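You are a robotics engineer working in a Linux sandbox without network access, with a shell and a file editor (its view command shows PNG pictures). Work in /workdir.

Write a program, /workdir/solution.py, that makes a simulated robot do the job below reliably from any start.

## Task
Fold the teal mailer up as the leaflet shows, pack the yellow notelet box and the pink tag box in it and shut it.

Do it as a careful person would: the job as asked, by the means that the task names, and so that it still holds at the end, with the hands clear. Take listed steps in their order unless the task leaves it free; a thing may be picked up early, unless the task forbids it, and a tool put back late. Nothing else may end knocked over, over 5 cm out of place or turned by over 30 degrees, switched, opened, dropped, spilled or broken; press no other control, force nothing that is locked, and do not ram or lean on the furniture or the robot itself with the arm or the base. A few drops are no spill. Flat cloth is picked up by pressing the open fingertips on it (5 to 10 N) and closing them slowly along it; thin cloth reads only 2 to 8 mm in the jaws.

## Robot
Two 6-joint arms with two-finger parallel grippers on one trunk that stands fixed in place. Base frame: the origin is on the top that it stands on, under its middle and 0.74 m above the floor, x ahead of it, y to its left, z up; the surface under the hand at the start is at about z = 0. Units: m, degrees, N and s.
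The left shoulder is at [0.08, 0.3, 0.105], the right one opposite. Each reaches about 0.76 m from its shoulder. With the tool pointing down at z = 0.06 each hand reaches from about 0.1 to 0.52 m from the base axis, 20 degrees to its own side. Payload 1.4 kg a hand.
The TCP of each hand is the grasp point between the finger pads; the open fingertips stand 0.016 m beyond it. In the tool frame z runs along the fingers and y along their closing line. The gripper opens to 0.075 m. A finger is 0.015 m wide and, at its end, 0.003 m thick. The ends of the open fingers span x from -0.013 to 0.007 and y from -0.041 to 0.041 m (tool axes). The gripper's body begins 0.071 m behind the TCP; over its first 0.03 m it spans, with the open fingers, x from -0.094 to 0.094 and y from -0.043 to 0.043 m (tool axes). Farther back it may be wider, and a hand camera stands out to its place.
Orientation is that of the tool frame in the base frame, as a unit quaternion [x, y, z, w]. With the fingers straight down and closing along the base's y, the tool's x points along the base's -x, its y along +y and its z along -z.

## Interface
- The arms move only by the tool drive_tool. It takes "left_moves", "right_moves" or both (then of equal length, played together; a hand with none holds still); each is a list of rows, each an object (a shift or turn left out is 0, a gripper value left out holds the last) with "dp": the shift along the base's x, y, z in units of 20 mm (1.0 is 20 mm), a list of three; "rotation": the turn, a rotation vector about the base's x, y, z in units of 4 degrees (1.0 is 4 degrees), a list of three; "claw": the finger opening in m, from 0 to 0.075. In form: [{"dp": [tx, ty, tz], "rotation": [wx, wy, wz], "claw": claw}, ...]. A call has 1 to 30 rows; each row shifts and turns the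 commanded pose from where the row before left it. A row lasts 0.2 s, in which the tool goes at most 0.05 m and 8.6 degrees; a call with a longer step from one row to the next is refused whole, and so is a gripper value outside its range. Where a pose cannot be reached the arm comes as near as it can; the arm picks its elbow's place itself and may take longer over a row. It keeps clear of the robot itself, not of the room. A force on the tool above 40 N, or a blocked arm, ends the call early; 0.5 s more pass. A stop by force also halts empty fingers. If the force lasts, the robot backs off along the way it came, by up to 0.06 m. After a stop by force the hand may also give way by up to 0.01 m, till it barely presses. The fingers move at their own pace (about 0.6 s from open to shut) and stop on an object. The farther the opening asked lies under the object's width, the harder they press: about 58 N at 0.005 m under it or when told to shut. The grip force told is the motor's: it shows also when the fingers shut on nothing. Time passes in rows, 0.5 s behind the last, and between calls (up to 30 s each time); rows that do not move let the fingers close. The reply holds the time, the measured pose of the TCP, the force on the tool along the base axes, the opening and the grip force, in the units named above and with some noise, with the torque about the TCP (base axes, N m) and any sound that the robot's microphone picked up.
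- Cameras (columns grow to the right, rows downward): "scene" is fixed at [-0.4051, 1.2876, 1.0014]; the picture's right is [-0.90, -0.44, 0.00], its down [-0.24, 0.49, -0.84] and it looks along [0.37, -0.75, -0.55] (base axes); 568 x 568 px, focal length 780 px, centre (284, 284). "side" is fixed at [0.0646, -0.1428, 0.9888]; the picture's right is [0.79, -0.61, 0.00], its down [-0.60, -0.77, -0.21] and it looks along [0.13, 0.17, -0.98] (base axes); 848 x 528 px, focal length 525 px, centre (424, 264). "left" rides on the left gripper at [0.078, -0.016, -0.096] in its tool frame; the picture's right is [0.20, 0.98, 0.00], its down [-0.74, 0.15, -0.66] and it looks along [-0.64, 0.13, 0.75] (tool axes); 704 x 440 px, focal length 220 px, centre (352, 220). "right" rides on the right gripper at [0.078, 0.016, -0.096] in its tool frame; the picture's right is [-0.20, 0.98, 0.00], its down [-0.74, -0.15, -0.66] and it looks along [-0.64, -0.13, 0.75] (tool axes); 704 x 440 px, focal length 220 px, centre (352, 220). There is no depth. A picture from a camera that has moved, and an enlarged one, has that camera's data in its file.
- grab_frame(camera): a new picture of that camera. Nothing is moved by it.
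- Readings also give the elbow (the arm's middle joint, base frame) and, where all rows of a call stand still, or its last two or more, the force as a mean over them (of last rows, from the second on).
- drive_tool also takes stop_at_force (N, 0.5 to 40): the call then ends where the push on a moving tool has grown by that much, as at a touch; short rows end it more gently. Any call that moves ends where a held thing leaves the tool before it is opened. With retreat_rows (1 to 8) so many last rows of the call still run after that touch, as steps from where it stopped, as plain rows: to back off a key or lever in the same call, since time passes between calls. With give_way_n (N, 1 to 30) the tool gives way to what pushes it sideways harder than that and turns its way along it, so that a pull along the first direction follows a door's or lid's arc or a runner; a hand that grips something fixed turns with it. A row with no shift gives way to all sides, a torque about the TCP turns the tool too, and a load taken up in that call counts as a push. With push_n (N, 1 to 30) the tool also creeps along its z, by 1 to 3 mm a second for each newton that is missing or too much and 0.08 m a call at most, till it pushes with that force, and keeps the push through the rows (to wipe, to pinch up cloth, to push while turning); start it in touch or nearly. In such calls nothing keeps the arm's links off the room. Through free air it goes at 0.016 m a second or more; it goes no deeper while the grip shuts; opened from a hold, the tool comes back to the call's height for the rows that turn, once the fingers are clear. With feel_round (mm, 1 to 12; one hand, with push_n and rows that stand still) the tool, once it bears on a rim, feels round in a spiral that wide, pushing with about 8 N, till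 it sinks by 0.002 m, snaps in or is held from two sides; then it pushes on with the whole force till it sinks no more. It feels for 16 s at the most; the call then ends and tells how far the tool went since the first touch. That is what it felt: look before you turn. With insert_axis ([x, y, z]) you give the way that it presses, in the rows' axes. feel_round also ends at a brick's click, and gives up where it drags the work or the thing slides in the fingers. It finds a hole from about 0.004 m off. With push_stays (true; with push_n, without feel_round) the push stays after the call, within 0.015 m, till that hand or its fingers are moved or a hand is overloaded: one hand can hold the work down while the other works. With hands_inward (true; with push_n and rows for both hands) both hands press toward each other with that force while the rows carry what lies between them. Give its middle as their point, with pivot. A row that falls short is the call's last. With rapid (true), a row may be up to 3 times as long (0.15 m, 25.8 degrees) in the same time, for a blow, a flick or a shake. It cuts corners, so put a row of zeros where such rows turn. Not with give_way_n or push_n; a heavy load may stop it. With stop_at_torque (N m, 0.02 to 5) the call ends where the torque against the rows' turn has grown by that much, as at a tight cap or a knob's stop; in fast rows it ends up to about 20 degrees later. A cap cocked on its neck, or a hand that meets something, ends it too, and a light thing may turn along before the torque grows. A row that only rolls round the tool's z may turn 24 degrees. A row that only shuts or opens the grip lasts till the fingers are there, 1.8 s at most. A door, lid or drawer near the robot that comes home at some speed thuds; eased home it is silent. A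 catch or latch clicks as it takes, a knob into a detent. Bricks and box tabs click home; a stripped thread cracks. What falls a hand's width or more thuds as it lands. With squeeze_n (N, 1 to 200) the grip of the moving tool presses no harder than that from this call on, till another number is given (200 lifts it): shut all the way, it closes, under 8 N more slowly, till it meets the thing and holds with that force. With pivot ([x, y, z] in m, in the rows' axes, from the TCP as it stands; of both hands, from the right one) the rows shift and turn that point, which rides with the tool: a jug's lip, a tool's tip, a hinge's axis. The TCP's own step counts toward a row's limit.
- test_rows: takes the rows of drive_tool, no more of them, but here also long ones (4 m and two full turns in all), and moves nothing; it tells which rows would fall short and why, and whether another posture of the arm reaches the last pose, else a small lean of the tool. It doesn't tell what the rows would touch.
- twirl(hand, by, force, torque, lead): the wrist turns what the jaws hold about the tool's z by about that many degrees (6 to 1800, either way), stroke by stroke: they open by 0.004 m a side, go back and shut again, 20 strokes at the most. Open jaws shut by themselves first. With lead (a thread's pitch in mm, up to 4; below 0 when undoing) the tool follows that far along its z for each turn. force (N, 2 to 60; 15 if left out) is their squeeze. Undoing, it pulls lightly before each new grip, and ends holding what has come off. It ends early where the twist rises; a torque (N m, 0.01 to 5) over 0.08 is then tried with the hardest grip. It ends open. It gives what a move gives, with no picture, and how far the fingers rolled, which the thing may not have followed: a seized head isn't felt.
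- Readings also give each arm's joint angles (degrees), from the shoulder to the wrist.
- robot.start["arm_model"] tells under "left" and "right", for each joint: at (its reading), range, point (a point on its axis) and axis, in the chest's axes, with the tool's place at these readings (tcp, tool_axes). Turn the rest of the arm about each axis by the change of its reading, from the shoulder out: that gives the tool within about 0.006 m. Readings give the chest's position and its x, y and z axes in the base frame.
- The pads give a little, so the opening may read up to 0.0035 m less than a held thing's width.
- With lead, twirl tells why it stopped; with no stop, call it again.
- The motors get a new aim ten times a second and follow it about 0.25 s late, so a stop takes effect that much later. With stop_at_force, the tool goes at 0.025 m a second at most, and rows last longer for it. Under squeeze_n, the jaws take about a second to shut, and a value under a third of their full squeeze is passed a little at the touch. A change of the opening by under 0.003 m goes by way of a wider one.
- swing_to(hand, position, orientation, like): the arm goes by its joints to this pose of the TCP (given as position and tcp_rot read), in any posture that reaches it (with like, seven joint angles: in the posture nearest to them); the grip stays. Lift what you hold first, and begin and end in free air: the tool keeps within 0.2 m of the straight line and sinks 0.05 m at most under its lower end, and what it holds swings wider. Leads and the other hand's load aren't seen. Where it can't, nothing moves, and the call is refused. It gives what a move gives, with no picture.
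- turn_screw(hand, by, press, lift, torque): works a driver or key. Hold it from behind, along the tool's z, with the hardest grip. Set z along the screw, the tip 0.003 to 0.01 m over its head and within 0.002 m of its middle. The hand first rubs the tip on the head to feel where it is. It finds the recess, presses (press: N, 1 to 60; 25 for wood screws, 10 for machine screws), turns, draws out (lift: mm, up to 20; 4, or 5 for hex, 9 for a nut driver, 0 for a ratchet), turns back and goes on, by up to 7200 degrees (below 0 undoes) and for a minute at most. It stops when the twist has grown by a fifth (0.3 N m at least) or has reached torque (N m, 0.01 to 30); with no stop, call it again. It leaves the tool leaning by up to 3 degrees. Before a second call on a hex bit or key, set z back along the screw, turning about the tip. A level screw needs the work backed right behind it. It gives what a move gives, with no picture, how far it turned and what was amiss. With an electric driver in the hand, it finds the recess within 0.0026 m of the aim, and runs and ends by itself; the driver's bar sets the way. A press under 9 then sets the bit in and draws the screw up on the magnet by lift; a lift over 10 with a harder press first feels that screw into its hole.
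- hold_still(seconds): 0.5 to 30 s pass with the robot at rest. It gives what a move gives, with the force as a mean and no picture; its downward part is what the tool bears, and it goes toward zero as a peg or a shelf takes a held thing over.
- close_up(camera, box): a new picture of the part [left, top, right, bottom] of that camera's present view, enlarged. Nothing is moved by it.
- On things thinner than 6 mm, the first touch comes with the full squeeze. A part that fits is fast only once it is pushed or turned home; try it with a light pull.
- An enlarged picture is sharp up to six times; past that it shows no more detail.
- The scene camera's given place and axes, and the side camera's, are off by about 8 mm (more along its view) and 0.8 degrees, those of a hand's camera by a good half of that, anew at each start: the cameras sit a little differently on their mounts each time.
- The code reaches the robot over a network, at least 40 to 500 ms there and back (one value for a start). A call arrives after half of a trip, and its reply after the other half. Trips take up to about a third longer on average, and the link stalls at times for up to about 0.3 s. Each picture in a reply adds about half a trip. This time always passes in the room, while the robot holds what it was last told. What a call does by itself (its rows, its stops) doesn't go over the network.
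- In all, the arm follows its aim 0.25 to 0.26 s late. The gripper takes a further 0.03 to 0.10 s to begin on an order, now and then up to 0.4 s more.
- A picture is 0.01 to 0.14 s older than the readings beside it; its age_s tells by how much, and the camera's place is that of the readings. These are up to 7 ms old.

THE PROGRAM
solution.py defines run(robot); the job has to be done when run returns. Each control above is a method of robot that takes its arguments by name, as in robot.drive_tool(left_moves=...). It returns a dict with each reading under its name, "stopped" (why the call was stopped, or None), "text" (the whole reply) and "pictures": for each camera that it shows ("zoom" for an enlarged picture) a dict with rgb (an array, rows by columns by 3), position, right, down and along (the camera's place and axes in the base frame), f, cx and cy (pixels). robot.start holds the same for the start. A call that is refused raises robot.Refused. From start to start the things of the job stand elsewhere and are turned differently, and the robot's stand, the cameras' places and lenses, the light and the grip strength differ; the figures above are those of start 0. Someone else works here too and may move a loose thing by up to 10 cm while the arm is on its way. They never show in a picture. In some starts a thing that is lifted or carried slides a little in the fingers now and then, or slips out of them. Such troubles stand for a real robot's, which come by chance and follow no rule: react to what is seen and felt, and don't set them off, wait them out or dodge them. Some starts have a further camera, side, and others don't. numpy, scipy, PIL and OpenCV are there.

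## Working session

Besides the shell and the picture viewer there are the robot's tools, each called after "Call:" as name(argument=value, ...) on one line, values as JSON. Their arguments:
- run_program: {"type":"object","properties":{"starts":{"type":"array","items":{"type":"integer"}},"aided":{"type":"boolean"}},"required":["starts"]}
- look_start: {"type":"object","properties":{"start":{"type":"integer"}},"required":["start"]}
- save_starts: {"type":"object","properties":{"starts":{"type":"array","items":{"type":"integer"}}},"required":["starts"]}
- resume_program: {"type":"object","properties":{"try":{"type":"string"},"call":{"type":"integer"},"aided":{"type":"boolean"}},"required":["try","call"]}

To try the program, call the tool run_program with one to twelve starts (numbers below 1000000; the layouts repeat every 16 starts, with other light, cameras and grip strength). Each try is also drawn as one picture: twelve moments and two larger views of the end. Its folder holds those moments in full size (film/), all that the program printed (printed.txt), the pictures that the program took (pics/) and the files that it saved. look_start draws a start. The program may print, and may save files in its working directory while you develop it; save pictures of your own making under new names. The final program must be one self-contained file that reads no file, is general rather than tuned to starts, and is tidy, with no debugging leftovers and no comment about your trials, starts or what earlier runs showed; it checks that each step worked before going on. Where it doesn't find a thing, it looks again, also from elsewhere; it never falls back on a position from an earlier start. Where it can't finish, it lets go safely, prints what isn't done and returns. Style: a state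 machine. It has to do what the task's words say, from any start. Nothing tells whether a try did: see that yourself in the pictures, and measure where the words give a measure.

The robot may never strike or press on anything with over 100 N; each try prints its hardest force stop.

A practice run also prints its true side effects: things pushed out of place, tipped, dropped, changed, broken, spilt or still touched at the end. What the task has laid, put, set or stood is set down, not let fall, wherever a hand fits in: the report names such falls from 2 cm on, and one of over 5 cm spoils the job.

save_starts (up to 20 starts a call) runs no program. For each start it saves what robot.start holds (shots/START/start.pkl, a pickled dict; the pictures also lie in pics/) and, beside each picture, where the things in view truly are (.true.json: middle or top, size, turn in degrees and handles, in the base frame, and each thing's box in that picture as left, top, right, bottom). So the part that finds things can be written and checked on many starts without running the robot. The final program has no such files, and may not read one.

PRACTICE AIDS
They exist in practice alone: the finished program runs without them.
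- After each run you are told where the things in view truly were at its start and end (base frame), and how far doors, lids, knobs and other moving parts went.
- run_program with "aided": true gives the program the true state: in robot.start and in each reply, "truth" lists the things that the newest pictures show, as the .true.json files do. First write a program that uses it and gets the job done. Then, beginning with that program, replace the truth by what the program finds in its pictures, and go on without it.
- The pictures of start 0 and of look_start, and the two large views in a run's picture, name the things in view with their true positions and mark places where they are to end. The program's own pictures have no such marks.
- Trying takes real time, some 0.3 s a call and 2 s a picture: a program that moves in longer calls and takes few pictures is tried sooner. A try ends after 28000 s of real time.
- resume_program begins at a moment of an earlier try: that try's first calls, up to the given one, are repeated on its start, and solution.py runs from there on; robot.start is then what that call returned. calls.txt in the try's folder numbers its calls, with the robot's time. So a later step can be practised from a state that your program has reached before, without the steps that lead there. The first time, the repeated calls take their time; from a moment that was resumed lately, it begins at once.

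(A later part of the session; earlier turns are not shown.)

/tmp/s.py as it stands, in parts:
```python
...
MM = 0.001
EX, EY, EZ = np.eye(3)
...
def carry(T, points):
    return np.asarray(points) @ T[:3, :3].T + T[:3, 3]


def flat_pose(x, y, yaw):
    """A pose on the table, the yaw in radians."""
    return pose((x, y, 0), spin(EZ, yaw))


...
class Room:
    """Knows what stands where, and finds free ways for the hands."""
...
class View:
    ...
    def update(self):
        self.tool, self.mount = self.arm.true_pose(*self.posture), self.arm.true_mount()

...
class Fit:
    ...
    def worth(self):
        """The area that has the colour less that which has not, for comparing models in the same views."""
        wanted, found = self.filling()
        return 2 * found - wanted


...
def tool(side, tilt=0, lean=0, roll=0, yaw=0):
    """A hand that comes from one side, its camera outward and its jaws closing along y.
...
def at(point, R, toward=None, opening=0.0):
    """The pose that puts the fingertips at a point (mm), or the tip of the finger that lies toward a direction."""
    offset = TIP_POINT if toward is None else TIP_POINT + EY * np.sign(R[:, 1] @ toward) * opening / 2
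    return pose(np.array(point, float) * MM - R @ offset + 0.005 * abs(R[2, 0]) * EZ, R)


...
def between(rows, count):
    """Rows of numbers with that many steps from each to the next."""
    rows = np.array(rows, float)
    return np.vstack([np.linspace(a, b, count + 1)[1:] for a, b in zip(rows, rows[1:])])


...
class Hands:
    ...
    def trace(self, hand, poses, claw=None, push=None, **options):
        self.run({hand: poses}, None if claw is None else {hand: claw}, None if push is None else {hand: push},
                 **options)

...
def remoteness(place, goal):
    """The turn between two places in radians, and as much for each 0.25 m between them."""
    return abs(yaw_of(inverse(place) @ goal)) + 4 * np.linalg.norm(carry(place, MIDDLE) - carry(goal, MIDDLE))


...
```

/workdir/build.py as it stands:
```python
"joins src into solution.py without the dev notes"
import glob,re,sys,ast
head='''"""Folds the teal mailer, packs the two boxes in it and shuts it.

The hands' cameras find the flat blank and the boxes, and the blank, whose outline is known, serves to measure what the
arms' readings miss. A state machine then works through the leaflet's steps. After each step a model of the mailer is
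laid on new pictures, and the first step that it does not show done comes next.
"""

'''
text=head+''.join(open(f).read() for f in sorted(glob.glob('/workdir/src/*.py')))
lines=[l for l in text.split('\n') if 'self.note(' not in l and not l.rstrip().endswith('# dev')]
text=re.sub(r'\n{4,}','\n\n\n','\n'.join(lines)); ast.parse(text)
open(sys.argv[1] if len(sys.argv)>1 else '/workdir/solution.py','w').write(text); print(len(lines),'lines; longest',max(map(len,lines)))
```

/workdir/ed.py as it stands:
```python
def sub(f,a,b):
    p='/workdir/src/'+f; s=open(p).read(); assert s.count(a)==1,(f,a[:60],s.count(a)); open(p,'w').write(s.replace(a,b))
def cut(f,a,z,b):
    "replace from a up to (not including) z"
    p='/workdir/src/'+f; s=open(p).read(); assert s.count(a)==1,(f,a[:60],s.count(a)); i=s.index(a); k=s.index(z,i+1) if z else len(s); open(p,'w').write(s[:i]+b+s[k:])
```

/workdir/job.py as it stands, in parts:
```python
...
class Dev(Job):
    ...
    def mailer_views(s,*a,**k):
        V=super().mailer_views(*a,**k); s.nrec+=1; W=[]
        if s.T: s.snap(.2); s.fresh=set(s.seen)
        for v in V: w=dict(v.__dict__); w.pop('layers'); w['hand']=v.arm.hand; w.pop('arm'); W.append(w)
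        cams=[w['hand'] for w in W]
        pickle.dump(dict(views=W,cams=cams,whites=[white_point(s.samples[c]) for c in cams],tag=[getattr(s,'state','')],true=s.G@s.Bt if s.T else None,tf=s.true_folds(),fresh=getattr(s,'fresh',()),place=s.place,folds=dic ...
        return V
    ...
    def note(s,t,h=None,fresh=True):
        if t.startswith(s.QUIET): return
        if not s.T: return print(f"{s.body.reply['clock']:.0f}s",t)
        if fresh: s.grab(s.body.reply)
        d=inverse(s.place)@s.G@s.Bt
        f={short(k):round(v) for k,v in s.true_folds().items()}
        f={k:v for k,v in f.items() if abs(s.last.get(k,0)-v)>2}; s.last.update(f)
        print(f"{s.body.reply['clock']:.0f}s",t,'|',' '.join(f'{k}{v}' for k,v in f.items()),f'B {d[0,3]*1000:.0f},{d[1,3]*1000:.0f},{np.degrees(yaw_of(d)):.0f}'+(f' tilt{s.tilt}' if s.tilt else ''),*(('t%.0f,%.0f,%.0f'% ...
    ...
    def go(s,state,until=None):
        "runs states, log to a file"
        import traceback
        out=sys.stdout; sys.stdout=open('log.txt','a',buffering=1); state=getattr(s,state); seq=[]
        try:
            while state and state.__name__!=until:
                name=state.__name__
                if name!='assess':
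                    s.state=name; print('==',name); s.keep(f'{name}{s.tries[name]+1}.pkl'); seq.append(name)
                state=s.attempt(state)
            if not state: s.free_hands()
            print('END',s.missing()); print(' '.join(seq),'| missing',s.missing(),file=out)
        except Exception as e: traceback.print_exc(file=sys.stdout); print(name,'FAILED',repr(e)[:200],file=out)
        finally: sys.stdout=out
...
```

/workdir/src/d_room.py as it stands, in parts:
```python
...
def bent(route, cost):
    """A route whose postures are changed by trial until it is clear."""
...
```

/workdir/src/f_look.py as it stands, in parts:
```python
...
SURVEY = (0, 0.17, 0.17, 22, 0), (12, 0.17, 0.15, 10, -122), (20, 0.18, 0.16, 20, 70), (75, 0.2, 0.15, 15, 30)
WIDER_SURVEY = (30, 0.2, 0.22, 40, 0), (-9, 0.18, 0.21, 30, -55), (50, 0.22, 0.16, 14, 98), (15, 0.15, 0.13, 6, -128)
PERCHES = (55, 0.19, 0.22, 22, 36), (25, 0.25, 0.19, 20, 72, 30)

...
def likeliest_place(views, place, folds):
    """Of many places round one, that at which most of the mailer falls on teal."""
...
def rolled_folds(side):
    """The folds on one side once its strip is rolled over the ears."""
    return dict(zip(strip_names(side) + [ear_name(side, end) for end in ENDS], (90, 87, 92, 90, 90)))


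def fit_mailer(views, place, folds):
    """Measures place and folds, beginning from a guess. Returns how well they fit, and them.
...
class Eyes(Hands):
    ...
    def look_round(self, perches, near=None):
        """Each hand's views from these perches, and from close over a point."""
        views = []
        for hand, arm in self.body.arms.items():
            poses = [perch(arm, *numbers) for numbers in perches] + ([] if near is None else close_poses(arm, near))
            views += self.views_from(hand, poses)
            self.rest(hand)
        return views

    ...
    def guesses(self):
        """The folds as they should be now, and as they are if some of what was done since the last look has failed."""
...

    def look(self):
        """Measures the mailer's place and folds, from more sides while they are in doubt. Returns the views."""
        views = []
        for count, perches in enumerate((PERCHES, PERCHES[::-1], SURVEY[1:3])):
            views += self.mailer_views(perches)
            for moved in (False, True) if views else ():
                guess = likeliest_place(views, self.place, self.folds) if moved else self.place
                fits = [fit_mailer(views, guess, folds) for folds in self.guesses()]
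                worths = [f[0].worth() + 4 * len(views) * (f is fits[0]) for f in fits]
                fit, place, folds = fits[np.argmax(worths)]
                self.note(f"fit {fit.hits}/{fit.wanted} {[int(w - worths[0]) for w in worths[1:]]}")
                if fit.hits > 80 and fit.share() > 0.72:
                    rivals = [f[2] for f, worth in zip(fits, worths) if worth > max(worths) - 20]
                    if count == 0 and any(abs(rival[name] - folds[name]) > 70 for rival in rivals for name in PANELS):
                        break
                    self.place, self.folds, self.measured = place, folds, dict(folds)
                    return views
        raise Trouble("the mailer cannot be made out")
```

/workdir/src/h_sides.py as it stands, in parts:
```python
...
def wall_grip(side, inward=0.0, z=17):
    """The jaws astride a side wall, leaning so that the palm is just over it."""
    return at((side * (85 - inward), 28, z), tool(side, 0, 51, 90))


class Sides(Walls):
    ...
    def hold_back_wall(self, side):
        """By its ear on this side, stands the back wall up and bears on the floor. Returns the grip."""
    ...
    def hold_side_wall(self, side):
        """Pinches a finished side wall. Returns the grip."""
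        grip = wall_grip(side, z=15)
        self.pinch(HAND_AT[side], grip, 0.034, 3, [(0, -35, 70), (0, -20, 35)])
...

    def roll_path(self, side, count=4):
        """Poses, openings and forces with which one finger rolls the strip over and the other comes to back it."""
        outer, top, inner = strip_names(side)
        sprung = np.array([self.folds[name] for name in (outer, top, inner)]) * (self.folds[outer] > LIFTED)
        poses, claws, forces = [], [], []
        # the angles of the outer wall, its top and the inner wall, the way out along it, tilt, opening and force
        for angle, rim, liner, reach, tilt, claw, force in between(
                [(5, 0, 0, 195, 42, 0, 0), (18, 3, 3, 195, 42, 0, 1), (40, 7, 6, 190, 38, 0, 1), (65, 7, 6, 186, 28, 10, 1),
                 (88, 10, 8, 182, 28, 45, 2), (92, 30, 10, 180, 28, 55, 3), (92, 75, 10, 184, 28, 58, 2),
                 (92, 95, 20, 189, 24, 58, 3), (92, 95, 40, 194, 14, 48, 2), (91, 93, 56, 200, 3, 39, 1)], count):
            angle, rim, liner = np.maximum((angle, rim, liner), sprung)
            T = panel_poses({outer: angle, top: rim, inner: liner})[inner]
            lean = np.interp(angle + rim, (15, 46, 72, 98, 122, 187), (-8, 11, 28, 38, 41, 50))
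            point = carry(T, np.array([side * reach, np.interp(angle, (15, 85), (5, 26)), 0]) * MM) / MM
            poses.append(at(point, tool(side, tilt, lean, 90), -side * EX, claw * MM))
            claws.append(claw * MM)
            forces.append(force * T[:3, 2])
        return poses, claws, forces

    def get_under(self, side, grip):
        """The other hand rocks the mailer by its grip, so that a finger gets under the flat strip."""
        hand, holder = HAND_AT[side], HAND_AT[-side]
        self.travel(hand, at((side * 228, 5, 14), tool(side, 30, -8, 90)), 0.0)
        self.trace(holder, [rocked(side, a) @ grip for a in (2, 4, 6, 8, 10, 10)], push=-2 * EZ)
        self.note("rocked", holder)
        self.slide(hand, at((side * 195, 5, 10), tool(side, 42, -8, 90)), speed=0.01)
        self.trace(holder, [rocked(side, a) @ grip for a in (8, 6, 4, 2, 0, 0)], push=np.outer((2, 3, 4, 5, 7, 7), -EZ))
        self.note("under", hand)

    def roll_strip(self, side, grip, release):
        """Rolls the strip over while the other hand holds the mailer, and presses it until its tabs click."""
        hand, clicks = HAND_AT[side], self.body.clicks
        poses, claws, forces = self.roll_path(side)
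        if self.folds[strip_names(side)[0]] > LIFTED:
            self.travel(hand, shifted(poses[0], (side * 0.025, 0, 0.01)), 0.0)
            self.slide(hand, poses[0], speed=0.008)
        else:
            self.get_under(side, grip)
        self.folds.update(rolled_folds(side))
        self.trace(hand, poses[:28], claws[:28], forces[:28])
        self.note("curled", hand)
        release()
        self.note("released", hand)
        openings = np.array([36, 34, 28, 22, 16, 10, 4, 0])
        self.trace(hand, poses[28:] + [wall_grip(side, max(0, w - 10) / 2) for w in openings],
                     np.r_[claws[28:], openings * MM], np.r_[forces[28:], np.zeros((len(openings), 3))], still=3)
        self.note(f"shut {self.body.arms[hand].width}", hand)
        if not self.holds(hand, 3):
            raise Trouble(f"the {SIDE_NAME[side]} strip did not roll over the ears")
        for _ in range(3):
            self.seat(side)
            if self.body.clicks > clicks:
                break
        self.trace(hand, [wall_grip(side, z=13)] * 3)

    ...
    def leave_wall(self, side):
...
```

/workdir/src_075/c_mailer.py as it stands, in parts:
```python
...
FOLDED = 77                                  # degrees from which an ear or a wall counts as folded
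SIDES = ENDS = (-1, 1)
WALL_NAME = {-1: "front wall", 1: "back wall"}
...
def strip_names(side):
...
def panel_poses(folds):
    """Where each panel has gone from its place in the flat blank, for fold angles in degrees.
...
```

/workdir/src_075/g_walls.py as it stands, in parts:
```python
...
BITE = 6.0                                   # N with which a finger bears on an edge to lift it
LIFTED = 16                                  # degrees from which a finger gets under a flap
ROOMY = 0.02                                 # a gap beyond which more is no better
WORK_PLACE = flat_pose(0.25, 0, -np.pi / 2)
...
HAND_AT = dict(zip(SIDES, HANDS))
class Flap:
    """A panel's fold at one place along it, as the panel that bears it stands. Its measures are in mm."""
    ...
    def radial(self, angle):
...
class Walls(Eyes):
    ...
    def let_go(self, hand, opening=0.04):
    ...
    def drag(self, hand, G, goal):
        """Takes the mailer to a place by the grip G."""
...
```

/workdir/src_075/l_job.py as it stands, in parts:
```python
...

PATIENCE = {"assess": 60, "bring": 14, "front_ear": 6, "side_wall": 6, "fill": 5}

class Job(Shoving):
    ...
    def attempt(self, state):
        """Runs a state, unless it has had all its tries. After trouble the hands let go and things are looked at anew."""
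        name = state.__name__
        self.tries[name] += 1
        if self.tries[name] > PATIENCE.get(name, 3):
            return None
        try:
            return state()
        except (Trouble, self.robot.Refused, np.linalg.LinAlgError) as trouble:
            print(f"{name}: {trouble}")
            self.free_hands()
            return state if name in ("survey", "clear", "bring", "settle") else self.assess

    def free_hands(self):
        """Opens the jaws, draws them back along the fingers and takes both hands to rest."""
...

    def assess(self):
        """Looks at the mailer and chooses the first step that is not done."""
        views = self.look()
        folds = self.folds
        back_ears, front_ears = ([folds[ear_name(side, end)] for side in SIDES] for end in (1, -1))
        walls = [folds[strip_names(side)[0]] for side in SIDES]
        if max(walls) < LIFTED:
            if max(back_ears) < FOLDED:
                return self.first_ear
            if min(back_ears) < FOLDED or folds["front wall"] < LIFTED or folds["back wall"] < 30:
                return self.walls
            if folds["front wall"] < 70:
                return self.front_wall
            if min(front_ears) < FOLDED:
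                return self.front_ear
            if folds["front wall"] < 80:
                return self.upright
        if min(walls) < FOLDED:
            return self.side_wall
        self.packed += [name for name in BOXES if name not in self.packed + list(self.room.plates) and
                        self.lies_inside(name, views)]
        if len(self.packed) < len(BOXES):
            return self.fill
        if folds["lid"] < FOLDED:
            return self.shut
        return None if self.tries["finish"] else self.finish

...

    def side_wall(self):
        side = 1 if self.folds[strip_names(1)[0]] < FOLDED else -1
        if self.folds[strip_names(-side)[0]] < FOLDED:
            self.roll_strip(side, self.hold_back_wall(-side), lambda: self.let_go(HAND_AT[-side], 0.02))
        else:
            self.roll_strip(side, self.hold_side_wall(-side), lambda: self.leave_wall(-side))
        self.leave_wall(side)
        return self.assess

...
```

```bash
cd /workdir; cat > e1.py <<'E'
from ed import *
sub('g_walls.py','''LIFTED = 16                                  # degrees from which a finger gets under a flap
''','')
sub('c_mailer.py','''SIDES = ENDS''','''LIFTED = 16                                  # degrees from which a finger gets under a flap
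SIDES = ENDS''')
sub('f_look.py','''PERCHES =''','''SPRUNG = (47, 2, 2), (50, 53, 12), (50, 50, 60)   # how a side strip may stand that has come out again
PERCHES =''')
cut('f_look.py','''                fits = [fit_mailer(views, guess, folds) for folds in self.guesses()]''','''                worths =''','''                fits = [fit_mailer(views, guess, folds) for folds in self.guesses()]
                for names in map(strip_names, SIDES):
                    _, place, folds = max(fits, key=lambda f: f[0].worth())
                    if LIFTED < folds[names[0]] < FOLDED:
                        fits += [fit_mailer(views, place, {**folds, **dict(zip(names, angles))}) for angles in SPRUNG]
''')
cut('h_sides.py','''    def roll_path(self''','''    def get_under''','''    def roll_path(self, side):
        """Poses, openings and forces with which one finger rolls the strip over and the other comes to back it."""
        outer, top, inner = strip_names(side)
        sprung = np.array([self.folds[name] for name in (outer, top, inner)]) * (self.folds[outer] > LIFTED)
        if sprung[1:].sum() > 45:
            return self.reroll_path(side)
        path = []
        # the angles of the outer wall, its top and the inner wall, the way out along it, tilt, opening and force
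        for angle, rim, liner, reach, tilt, claw, force in between(
                [(5, 0, 0, 195, 42, 0, 0), (18, 3, 3, 195, 42, 0, 1), (40, 7, 6, 190, 38, 0, 1),
                 (65, 7, 6, 186, 28, 10, 1), (88, 10, 8, 182, 28, 45, 2), (92, 30, 10, 180, 28, 55, 3),
                 (92, 75, 10, 184, 28, 58, 2), (92, 95, 20, 189, 24, 58, 3), (92, 95, 40, 194, 14, 48, 2),
                 (91, 93, 56, 200, 3, 39, 1)], 4):
            angle, rim, liner = np.maximum((angle, rim, liner), sprung)
            T = panel_poses({outer: angle, top: rim, inner: liner})[inner]
            lean = np.interp(angle + rim, (15, 46, 72, 98, 122, 187), (-8, 11, 28, 38, 41, 50))
            point = carry(T, np.array([side * reach, np.interp(angle, (15, 85), (5, 26)), 0]) * MM) / MM
            path.append((at(point, tool(side, tilt, lean, 90), -side * EX, claw * MM), claw * MM, force * T[:3, 2]))
        return path

    def reroll_path(self, side):
        """The same for a strip that is curled already: one finger stands its wall up, the other rolls it in."""
        flap = Flap(strip_names(side)[0], 24, 58)
        # the outer wall's angle, the way up it, tilt, lean, opening and force
        steps = between([(self.folds[flap.name] - 12, 42, 42, 30, 66, 0), (75, 42, 40, 40, 66, 2),
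                         (90, 40, 36, 46, 62, 2), (90, 28, 24, 50, 56, 1), (90, 17, 3, 50, 39, 0)], 8)
        return [(at(flap.point(angle, radius), tool(side, tilt, lean, 90), side * EX, claw * MM), claw * MM,
                 force * flap.radial(angle + 90)) for angle, radius, tilt, lean, claw, force in steps]

''')
sub('h_sides.py','poses, claws, forces = self.roll_path(side)','poses, claws, forces = map(list, zip(*self.roll_path(side)))')
sub('h_sides.py','''(side * 0.025, 0, 0.01)), 0.0)''','''(side * 0.025, 0, 0.01)), claws[0])''')
sub('h_sides.py','''self.trace(hand, poses[:28], claws[:28], forces[:28])''','''self.trace(hand, poses[:-8], claws[:-8], forces[:-8])''')
cut('h_sides.py','''        self.trace(hand, poses[28:]''','''        self.note(f"shut''','''        self.trace(hand, poses[-8:] + [wall_grip(side, max(0, w - 10) / 2) for w in openings],
                   np.r_[claws[-8:], openings * MM], forces[-8:] + [np.zeros(3)], still=3)
''')
sub('l_job.py','''PATIENCE = {"assess": 60, "bring": 14,''','''PATIENCE = {"assess": 50, "bring": 14, "centre": 4,''')
sub('l_job.py','''            return state if name in ("survey", "clear", "bring", "settle") else self.assess
''','''            if name in ("survey", "clear", "bring", "settle"):
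                return state
            return self.search if name in ("assess", "search") else self.assess
''')
cut('l_job.py','''    def assess(self):''','''        folds = self.folds
''','''    def assess(self):
        return self.next_step(self.look())

    def search(self):
        """Looks for the mailer from other places, and farther from where it was."""
        views = self.look_round(SURVEY)
        self.place = likeliest_place(views, self.place, self.folds)
        return self.next_step(self.look(views))

    def next_step(self, views):
        """The first step that is not done."""
''')
sub('l_job.py','''        if min(walls) < FOLDED:
            return self.side_wall
''','''        if folds["lid"] < FOLDED and remoteness(self.place, WORK_PLACE) > 0.2 + 0.05 * self.tries["centre"]:
            return self.centre
        if min(walls) < FOLDED:
            return self.side_wall
''')
sub('l_job.py','''    def side_wall(self):''','''    def centre(self):
        """Takes the mailer back to where the hands have room to work on it."""
        done = [side for side in SIDES if self.folds[strip_names(side)[0]] > FOLDED]
        side = max(done or SIDES, key=lambda side: -side * self.place[1, 3])
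        if done:
            self.drag(HAND_AT[side], self.hold_side_wall(side), WORK_PLACE)
            self.leave_wall(side)
        else:
            self.drag(HAND_AT[side], self.hold_back_wall(side), WORK_PLACE)
            self.let_go(HAND_AT[side], 0.02)
        return self.assess

    def side_wall(self):''')
sub('f_look.py','''    def look(self):''','''    def look(self, views=()):''')
sub('f_look.py','''        views = []
        for count, perches''','''        views = list(views)
        for count, perches''')
E
python e1.py; cat > x1.py <<'E'
from job import *
class X(Dev):
    def half(self,side,rows):
        grip=self.hold_back_wall(-side) if side>0 else self.hold_side_wall(-side); hand=HAND_AT[side]
        poses, claws, forces = map(list, zip(*self.roll_path(side)))
        self.get_under(side, grip)
        self.folds.update(rolled_folds(side))
        self.trace(hand, poses[:rows], claws[:rows], forces[:rows]); self.note('half',hand)
        self.free_hands(); self.note('freed')
E
cat > solution.py <<'E'
import sys; sys.path.insert(0,'/workdir')
from x1 import *
def run(robot):
    j=X(robot,'075_start25/side_wall1.pkl'); j.QUIET=('grip','rocked','under','released')
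    j.half(1,34); j.look(); j.attempt(j.side_wall); j.look(); j.half(-1,16); j.look(); j.attempt(j.side_wall); j.look()
    j.drag('left',j.hold_side_wall(-1),flat_pose(0.28,0.09,-1.3)); j.leave_wall(-1); j.place=WORK_PLACE; j.note('moved')
    s=j.attempt(j.assess); print(s.__name__); j.attempt(s); j.look()
E
python build.py /tmp/s.py
```

```text
2383 lines; longest 126
```

Call:
resume_program(try="075_start25", call=355, aided=true)

```text
start 25: the program ran to its end; ended at 1242 s after 120 calls; force stops 0; side effects: none; picture: runs/078_start25/film.png
truly, at the start (base frame, m): teal mailer middle [0.328, -0.158, 0.002], turned 92.0 degrees; yellow notelet box middle [0.109, -0.465, 0.009], turned -34.0 degrees; teal mailer inside top [0.324, -0.158, 0.003], turned 92.0 degrees; pink tag box middle [0.274, 0.22, 0.009], turned -17.0 degrees; teal mailer left front ear middle [0.416, -0.265, 0.002], turned to -0.0 degrees (shut 90.0, open 0.0); teal mailer left wall top middle [0.334, -0.308, 0.002], turned to 0.0 degrees (shut 90.0, open 0.0); teal mailer left outer wall middle [0.332, -0.276, 0.002], turned to -0.0 degrees (shut 90.0, open 0.0); teal mailer left inner wall middle [0.335, -0.34, 0.002], turned to 0.0 degrees (shut 90.0, open 0.0); teal mailer front wall middle [0.413, -0.155, 0.002], turned to 0.0 degrees (shut 90.0, open 0.0); teal mailer left back ear middle [0.248, -0.271, 0.002], turned to 0.0 degrees (shut 90.0, open 0.0); teal mailer back wall middle [0.243, -0.161, 0.002], turned to -0.0 degrees (shut 90.0, open 0.0); teal mailer left lid wing middle [0.162, -0.262, 0.002], turned to 0.0 degrees (shut 90.0, open 0.0); teal mailer right front ear middle [0.409, -0.045, 0.002], turned to -0.0 degrees (shut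 90.0, open 0.0); teal mailer right outer wall middle [0.324, -0.041, 0.002], turned to -0.0 degrees (shut 90.0, open 0.0); teal mailer lid middle [0.159, -0.164, 0.002], turned to -0.0 degrees (shut 90.0, open 0.0); teal mailer right inner wall middle [0.322, 0.023, 0.002], turned to 0.0 degrees (shut 90.0, open 0.0)
truly, at the end (base frame, m): teal mailer middle [0.247, -0.005, 0.002], turned -90.0 degrees; yellow notelet box middle [0.109, -0.465, 0.009], turned -34.0 degrees; teal mailer inside top [0.251, -0.005, 0.003], turned -90.0 degrees; pink tag box middle [0.26, 0.308, 0.009], turned 1.0 degrees; teal mailer right lid wing middle [0.315, -0.104, 0.115], turned to 0.1 degrees (shut 90.0, open 0.0); teal mailer left lid wing middle [0.316, 0.093, 0.115], turned to 0.1 degrees (shut 90.0, open 0.0); teal mailer right wall top middle [0.247, -0.09, 0.06], turned to 85.1 degrees (shut 90.0, open 0.0); teal mailer left wall top middle [0.248, 0.08, 0.06], turned to 85.6 degrees (shut 90.0, open 0.0); teal mailer right outer wall middle [0.247, -0.093, 0.031], turned to 89.5 degrees (shut 90.0, open 0.0); teal mailer left outer wall middle [0.248, 0.084, 0.031], turned to 89.5 degrees (shut 90.0, open 0.0); teal mailer right back ear middle [0.281, -0.09, 0.032], turned to 89.4 degrees (shut 90.0, open 0.0); teal mailer right inner wall middle [0.247, -0.086, 0.032], turned to 94.2 degrees (shut 90.0, open 0.0); teal mailer right front ear middle [0.213, -0.09, 0.031], turned to 89.5 degrees (shut 90.0, open 0.0); teal mailer left back ear middle [0.282, 0.08, 0.032], turned to 89.4 degrees (shut 90.0, open 0.0); teal mailer left inner wall middle [0.248, 0.077, 0.032], turned to 93.7 degrees (shut 90.0, open 0.0); teal mailer left front ear middle [0.214, 0.081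, 0.031], turned to 89.5 degrees (shut 90.0, open 0.0)
truly, parts that move: teal mailer left front ear turns from 90 (shut) to 0 (open) degrees: -0 at the start, -0 to 95 on the way, 89.5 at the end; teal mailer left wall top turns from 90 (shut) to 0 (open) degrees: 0 at the start, -0.2 to 90.4 on the way, 85.6 at the end; teal mailer left outer wall turns from 90 (shut) to 0 (open) degrees: -0 at the start, -0.2 to 90.6 on the way, 89.5 at the end; teal mailer left inner wall turns from 90 (shut) to 0 (open) degrees: 0 at the start, 0 to 112.6 on the way, 93.7 at the end; teal mailer front wall turns from 90 (shut) to 0 (open) degrees: 0 at the start, 0 to 88.4 on the way, 86 at the end; teal mailer left back ear turns from 90 (shut) to 0 (open) degrees: 0 at the start, 0 to 91.8 on the way, 89.4 at the end; teal mailer back wall turns from 90 (shut) to 0 (open) degrees: -0 at the start, -0 to 87.5 on the way, 84 at the end; teal mailer left lid wing turns from 90 (shut) to 0 (open) degrees: 0 at the start, 0 to 0.1 on the way, 0.1 at the end
959s half | lbe86 bw87 row90 riw41 rbe93 rwtt98 B 2,8,2 t72,27,22
970s freed | row51 riw21 rbe83 rwtt57 B 46,10,4
986s fit 557/623 [1414, -289, -288, 1686, 1686, 1661, 1709, 1707] | bw43 B 46,10,4
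986s LOOK err rfe-4 |  B 0,1,0
1014s curled | bw88 row90 riw28 rbe90 rwtt85 B -4,2,-1 t60,18,40
    1024s {'stopped in row 14 (right hand)': 'the held thing left the tool; the commanded pose is now the measured one'}
1026s shut 0.0084 | bw82 rfe90 riw109 rwtt71 B -6,8,1 tilt2 t80,31,23
    1034s {'heard': 'click, click'}
1034s pressed 0.0115 | riw95 rwtt85 B -8,12,0 tilt1 t83,29,9
1058s fit 559/627 [-42, -9, -8, -8, -7] |  B -1,10,-1
1058s LOOK err  |  B 0,1,0
1080s half | lwtt9 low91 liw7 lbe92 B 1,8,-0 t-103,31,84
1091s freed | lwtt1 low42 liw1 B 3,6,-2
1107s fit 612/668 [-314, 46, 168, 149, 45] |  B 3,6,-2
1107s LOOK err  |  B -0,1,0
1128s curled | lwtt89 low90 liw41 B 3,11,-1 tilt1 t-77,34,32
    1136s {'stopped in row 14 (left hand)': 'the held thing left the tool; the commanded pose is now the measured one'}
1138s shut 0.0084 | lfe90 lwtt67 liw113 B 9,10,-1 tilt2 t-79,31,20
    1148s {'heard': 'click, click'}
1148s pressed 0.0115 | lwtt89 liw91 lbe89 B 9,13,0 tilt4 t-85,28,8
1172s fit 608/639 [-126, -8] |  B 2,11,0
1172s LOOK err  |  B -0,1,0
1192s moved |  B -90,30,16
1208s fit 381/735 [] |  B -90,30,16
1208s fit 549/667 [] |  B -90,30,16
1208s LOOK err  |  B 0,-1,0
centre
1242s fit 556/640 [] | lwtt86 liw94 B 4,3,-0
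1242s LOOK err  |  B -0,1,0
```

```bash
cd /workdir; cat runs/078*/printed.txt | cut -c1-170 | grep -v "left the tool" | head -24
```

```text
959s half | lbe86 bw87 row90 riw41 rbe93 rwtt98 B 2,8,2 t72,27,22
970s freed | row51 riw21 rbe83 rwtt57 B 46,10,4
986s fit 557/623 [1414, -289, -288, 1686, 1686, 1661, 1709, 1707] | bw43 B 46,10,4
986s LOOK err rfe-4 |  B 0,1,0
1014s curled | bw88 row90 riw28 rbe90 rwtt85 B -4,2,-1 t60,18,40
1026s shut 0.0084 | bw82 rfe90 riw109 rwtt71 B -6,8,1 tilt2 t80,31,23
    1034s {'heard': 'click, click'}
1034s pressed 0.0115 | riw95 rwtt85 B -8,12,0 tilt1 t83,29,9
1058s fit 559/627 [-42, -9, -8, -8, -7] |  B -1,10,-1
1058s LOOK err  |  B 0,1,0
1080s half | lwtt9 low91 liw7 lbe92 B 1,8,-0 t-103,31,84
1091s freed | lwtt1 low42 liw1 B 3,6,-2
1107s fit 612/668 [-314, 46, 168, 149, 45] |  B 3,6,-2
1107s LOOK err  |  B -0,1,0
1128s curled | lwtt89 low90 liw41 B 3,11,-1 tilt1 t-77,34,32
1138s shut 0.0084 | lfe90 lwtt67 liw113 B 9,10,-1 tilt2 t-79,31,20
    1148s {'heard': 'click, click'}
1148s pressed 0.0115 | lwtt89 liw91 lbe89 B 9,13,0 tilt4 t-85,28,8
1172s fit 608/639 [-126, -8] |  B 2,11,0
1172s LOOK err  |  B -0,1,0
1192s moved |  B -90,30,16
1208s fit 381/735 [] |  B -90,30,16
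1208s fit 549/667 [] |  B -90,30,16
1208s LOOK err  |  B 0,-1,0
```

```bash
cd /workdir
grep -n "def reroll_path\|def centre\|def search\|def bent\|def seat" src/*.py; sed -i 's/if s.T: s.snap(.2); s.fresh=set(s.seen)/s.fresh=set(s.T)/' job.py; cat > solution.py <<'E'
import sys; sys.path.insert(0,'/workdir')
from job import *
def run(robot): Dev(robot).go('survey')
E
python build.py /tmp/s.py; ls runs | tail -3
```

```text
src/d_room.py:199:def bent(route, cost):
src/h_sides.py:56:    def reroll_path(self, side):
src/h_sides.py:101:    def seat(self, side):
src/l_job.py:148:    def search(self):
src/l_job.py:216:    def centre(self):
2383 lines; longest 126
076_start25
077_start25
078_start25
```

```bash
cd /workdir; sed -i 's/s.fresh=set(s.T)/if s.T: s.snap(.2); s.fresh=set(s.seen)/; s/while state and state.__name__!=until:/while state and state.__name__!=until and s.body.reply["clock"]<1750:/' job.py; grep -n "snap(.2)\|1750" job.py | cut -c1-150; python -c "import job"
```

```text
37:        if s.T: s.snap(.2); s.fresh=set(s.seen)
71:            while state and state.__name__!=until and s.body.reply["clock"]<1750:
```

Call:
run_program(starts=[48,65,34,51,68,38,72,41,44,45,46,47], aided=true)

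```text
start 48: the program ran to its end; ended at 1260 s after 455 calls; force stops 0; side effects: none; picture: runs/079_start48/film.png
truly, at the start (base frame, m): teal mailer middle [0.135, 0.119, 0.002], turned -82.0 degrees; yellow notelet box middle [0.249, 0.361, 0.009], turned -37.0 degrees; teal mailer inside top [0.139, 0.12, 0.003], turned -82.0 degrees; pink tag box middle [0.207, -0.167, 0.009], turned -45.0 degrees; teal mailer left lid wing middle [0.291, 0.239, 0.002], turned to 0.0 degrees (shut 90.0, open 0.0); teal mailer tuck flap middle [0.382, 0.152, 0.002], turned to -0.0 degrees (shut 90.0, open 0.0); teal mailer lid middle [0.303, 0.141, 0.002], turned to -0.0 degrees (shut 90.0, open 0.0); teal mailer left back ear middle [0.204, 0.239, 0.002], turned to 0.0 degrees (shut 90.0, open 0.0); mailer leaflet middle [0.577, 0.103, 0.133], turned -78.0 degrees; teal mailer back wall middle [0.22, 0.13, 0.002], turned to -0.0 degrees (shut 90.0, open 0.0); teal mailer right lid wing middle [0.317, 0.044, 0.002], turned to 0.0 degrees (shut 90.0, open 0.0); teal mailer left wall top middle [0.115, 0.268, 0.002], turned to 0.0 degrees (shut 90.0, open 0.0); teal mailer left outer wall middle [0.119, 0.236, 0.002], turned to -0.0 degrees (shut 90.0, open 0.0); teal mailer left inner wall middle [0.111, 0.299, 0.002], turned to 0.0 degrees (shut 90.0, open 0.0); teal mailer right back ear middle [0.233, 0.021, 0.002], turned to 0.0 degrees (shut 90.0, open 0.0); teal mailer right inner wall middle [0.159, -0.061, 0.002], turned to 0.0 degrees (shut 90.0, open 0.0)
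truly, at the end (base frame, m): teal mailer middle [0.248, 0.004, 0.002], turned -86.0 degrees; yellow notelet box middle [0.248, 0.006, 0.012], turned -87.0 degrees; pink tag box middle [0.25, 0.007, 0.029], turned 93.0 degrees; teal mailer left wall top middle [0.242, 0.089, 0.06], turned to 89.0 degrees (shut 90.0, open 0.0); teal mailer right wall top middle [0.253, -0.081, 0.06], turned to 87.5 degrees (shut 90.0, open 0.0); teal mailer left outer wall middle [0.242, 0.093, 0.031], turned to 89.5 degrees (shut 90.0, open 0.0); teal mailer left back ear middle [0.274, 0.091, 0.03], turned to 89.5 degrees (shut 90.0, open 0.0); teal mailer right outer wall middle [0.254, -0.084, 0.031], turned to 89.5 degrees (shut 90.0, open 0.0); teal mailer left inner wall middle [0.242, 0.085, 0.031], turned to 90.3 degrees (shut 90.0, open 0.0); teal mailer right front ear middle [0.223, -0.083, 0.029], turned to 89.5 degrees (shut 90.0, open 0.0); teal mailer left front ear middle [0.211, 0.087, 0.029], turned to 89.5 degrees (shut 90.0, open 0.0); teal mailer right inner wall middle [0.253, -0.077, 0.031], turned to 91.8 degrees (shut 90.0, open 0.0); teal mailer left lid wing middle [0.245, 0.076, 0.037], turned to 103.2 degrees (shut 90.0, open 0.0); teal mailer right lid wing middle [0.255, -0.068, 0.037], turned to 103.2 degrees (shut 90.0, open 0.0); teal mailer lid middle [0.25, 0.004, 0.057], turned to 93.0 degrees (shut 90.0, open 0.0); teal mailer back wall middle [0.305, 0.008, 0.031], turned to 89.3 degrees (shut 90.0, open 0.0)
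truly, parts that move: teal mailer left lid wing turns from 90 (shut) to 0 (open) degrees: 0 at the start, -0.6 to 172 on the way, 103.2 at the end; teal mailer tuck flap turns from 90 (shut) to 0 (open) degrees: -0 at the start, -0 to 111.1 on the way, 86.4 at the end; teal mailer lid turns from 90 (shut) to 0 (open) degrees: -0 at the start, -2.3 to 98.3 on the way, 93 at the end; teal mailer left back ear turns from 90 (shut) to 0 (open) degrees: 0 at the start, 0 to 172 on the way, 89.5 at the end; teal mailer back wall turns from 90 (shut) to 0 (open) degrees: -0 at the start, -0.2 to 89.3 on the way, 89.3 at the end; teal mailer right lid wing turns from 90 (shut) to 0 (open) degrees: 0 at the start, 0 to 172 on the way, 103.2 at the end; teal mailer left wall top turns from 90 (shut) to 0 (open) degrees: 0 at the start, 0 to 91.1 on the way, 89 at the end; teal mailer left outer wall turns from 90 (shut) to 0 (open) degrees: -0 at the start, -0 to 90.4 on the way, 89.5 at the end
survey clear bring bring bring settle first_ear walls front_wall front_ear front_ear side_wall side_wall fill fill shut finish | missing []

start 65: the program ran to its end; ended at 1242 s after 451 calls; force stops 0; side effects: none; picture: runs/079_start65/film.png
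truly, at the start (base frame, m): teal mailer middle [0.165, 0.098, 0.002], turned -58.0 degrees; yellow notelet box middle [0.267, 0.351, 0.009], turned 154.0 degrees; teal mailer inside top [0.168, 0.1, 0.003], turned -58.0 degrees; pink tag box middle [0.207, -0.182, 0.009], turned -28.0 degrees; teal mailer tuck flap middle [0.376, 0.231, 0.002], turned to -0.0 degrees (shut 90.0, open 0.0); teal mailer lid middle [0.308, 0.188, 0.002], turned to -0.0 degrees (shut 90.0, open 0.0); teal mailer left lid wing middle [0.257, 0.272, 0.002], turned to 0.0 degrees (shut 90.0, open 0.0); teal mailer right lid wing middle [0.361, 0.105, 0.002], turned to 0.0 degrees (shut 90.0, open 0.0); teal mailer back wall middle [0.237, 0.144, 0.002], turned to -0.0 degrees (shut 90.0, open 0.0); teal mailer left back ear middle [0.178, 0.236, 0.002], turned to 0.0 degrees (shut 90.0, open 0.0); mailer leaflet middle [0.549, 0.079, 0.133], turned -92.0 degrees; teal mailer right back ear middle [0.294, 0.05, 0.002], turned to 0.0 degrees (shut 90.0, open 0.0); teal mailer right inner wall middle [0.261, -0.056, 0.002], turned to 0.0 degrees (shut 90.0, open 0.0); teal mailer right wall top middle [0.244, -0.029, 0.002], turned to 0.0 degrees (shut 90.0, open 0.0); teal mailer left outer wall middle [0.102, 0.198, 0.002], turned to -0.0 degrees (shut 90.0, open 0.0); teal mailer left wall top middle [0.085, 0.225, 0.002], turned to 0.0 degrees (shut 90.0, open 0.0)
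truly, at the end (base frame, m): teal mailer middle [0.285, 0.017, 0.002], turned -79.0 degrees; yellow notelet box middle [0.284, 0.02, 0.012], turned 100.0 degrees; pink tag box middle [0.288, 0.021, 0.029], turned 102.0 degrees; teal mailer left wall top middle [0.268, 0.101, 0.06], turned to 88.2 degrees (shut 90.0, open 0.0); teal mailer left outer wall middle [0.267, 0.104, 0.031], turned to 89.5 degrees (shut 90.0, open 0.0); teal mailer left back ear middle [0.299, 0.107, 0.03], turned to 89.5 degrees (shut 90.0, open 0.0); teal mailer left inner wall middle [0.269, 0.097, 0.031], turned to 91.0 degrees (shut 90.0, open 0.0); teal mailer left lid wing middle [0.272, 0.088, 0.037], turned to 103.1 degrees (shut 90.0, open 0.0); teal mailer left front ear middle [0.237, 0.094, 0.029], turned to 89.5 degrees (shut 90.0, open 0.0); teal mailer right wall top middle [0.301, -0.067, 0.06], turned to 86.5 degrees (shut 90.0, open 0.0); teal mailer right front ear middle [0.271, -0.073, 0.029], turned to 89.5 degrees (shut 90.0, open 0.0); teal mailer right outer wall middle [0.302, -0.07, 0.031], turned to 89.5 degrees (shut 90.0, open 0.0); teal mailer right inner wall middle [0.301, -0.063, 0.031], turned to 92.7 degrees (shut 90.0, open 0.0); teal mailer right lid wing middle [0.301, -0.053, 0.037], turned to 103.0 degrees (shut 90.0, open 0.0); teal mailer right back ear middle [0.333, -0.06, 0.03], turned to 89.5 degrees (shut 90.0, open 0.0); teal mailer lid middle [0.287, 0.017, 0.058], turned to 92.8 degrees (shut 90.0, open 0.0)
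truly, parts that move: teal mailer tuck flap turns from 90 (shut) to 0 (open) degrees: -0 at the start, -0 to 111.4 on the way, 86.6 at the end; teal mailer lid turns from 90 (shut) to 0 (open) degrees: -0 at the start, -2.9 to 98.4 on the way, 92.8 at the end; teal mailer left lid wing turns from 90 (shut) to 0 (open) degrees: 0 at the start, 0 to 172 on the way, 103.1 at the end; teal mailer right lid wing turns from 90 (shut) to 0 (open) degrees: 0 at the start, 0 to 172 on the way, 103 at the end; teal mailer back wall turns from 90 (shut) to 0 (open) degrees: -0 at the start, -0.1 to 89.2 on the way, 89.2 at the end; teal mailer left back ear turns from 90 (shut) to 0 (open) degrees: 0 at the start, 0 to 172 on the way, 89.5 at the end; teal mailer right back ear turns from 90 (shut) to 0 (open) degrees: 0 at the start, 0 to 172 on the way, 89.5 at the end; teal mailer right inner wall turns from 90 (shut) to 0 (open) degrees: 0 at the start, 0 to 109.5 on the way, 92.7 at the end
survey clear bring bring bring settle first_ear walls front_wall front_ear front_ear side_wall side_wall fill fill shut finish | missing []

start 34: the program ran to its end; ended at 1265 s after 453 calls; force stops 0; side effects: none; picture: runs/079_start34/film.png
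truly, at the start (base frame, m): teal mailer middle [0.175, 0.094, 0.002], turned -117.0 degrees; yellow notelet box middle [0.149, 0.425, 0.009], turned -166.0 degrees; teal mailer inside top [0.179, 0.092, 0.003], turned -117.0 degrees; pink tag box middle [0.243, -0.218, 0.009], turned -69.0 degrees; teal mailer right lid wing middle [0.282, -0.071, 0.002], turned to 0.0 degrees (shut 90.0, open 0.0); teal mailer tuck flap middle [0.397, -0.019, 0.002], turned to -0.0 degrees (shut 90.0, open 0.0); teal mailer lid middle [0.326, 0.017, 0.002], turned to -0.0 degrees (shut 90.0, open 0.0); teal mailer right back ear middle [0.2, -0.042, 0.002], turned to 0.0 degrees (shut 90.0, open 0.0); teal mailer back wall middle [0.251, 0.055, 0.002], turned to -0.0 degrees (shut 90.0, open 0.0); teal mailer right inner wall middle [0.092, -0.067, 0.002], turned to 0.0 degrees (shut 90.0, open 0.0); teal mailer right wall top middle [0.107, -0.039, 0.002], turned to 0.0 degrees (shut 90.0, open 0.0); teal mailer right outer wall middle [0.122, -0.01, 0.002], turned to -0.0 degrees (shut 90.0, open 0.0); teal mailer left lid wing middle [0.371, 0.104, 0.002], turned to 0.0 degrees (shut 90.0, open 0.0); teal mailer left front ear middle [0.15, 0.23, 0.002], turned to -0.0 degrees (shut 90.0, open 0.0)
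truly, at the end (base frame, m): teal mailer middle [0.253, 0.001, 0.002], turned -83.0 degrees; yellow notelet box middle [0.257, -0.003, 0.012], turned 96.0 degrees; teal mailer inside top [0.257, 0.002, 0.003], turned -83.0 degrees; pink tag box middle [0.252, 0.0, 0.029], turned 98.0 degrees; teal mailer right wall top middle [0.263, -0.084, 0.06], turned to 86.0 degrees (shut 90.0, open 0.0); teal mailer left wall top middle [0.243, 0.086, 0.06], turned to 88.7 degrees (shut 90.0, open 0.0); teal mailer right outer wall middle [0.264, -0.087, 0.031], turned to 89.5 degrees (shut 90.0, open 0.0); teal mailer right front ear middle [0.233, -0.087, 0.029], turned to 89.5 degrees (shut 90.0, open 0.0); teal mailer left outer wall middle [0.242, 0.089, 0.031], turned to 89.5 degrees (shut 90.0, open 0.0); teal mailer right inner wall middle [0.263, -0.08, 0.032], turned to 93.2 degrees (shut 90.0, open 0.0); teal mailer left back ear middle [0.274, 0.089, 0.03], turned to 89.5 degrees (shut 90.0, open 0.0); teal mailer right lid wing middle [0.264, -0.07, 0.037], turned to 103.2 degrees (shut 90.0, open 0.0); teal mailer right back ear middle [0.295, -0.08, 0.03], turned to 89.5 degrees (shut 90.0, open 0.0); teal mailer left inner wall middle [0.243, 0.082, 0.031], turned to 90.5 degrees (shut 90.0, open 0.0); teal mailer left front ear middle [0.212, 0.082, 0.029], turned to 89.5 degrees (shut 90.0, open 0.0); teal mailer left lid wing middle [0.246, 0.073, 0.037], turned to 103.2 degrees (shut 90.0, open 0.0)
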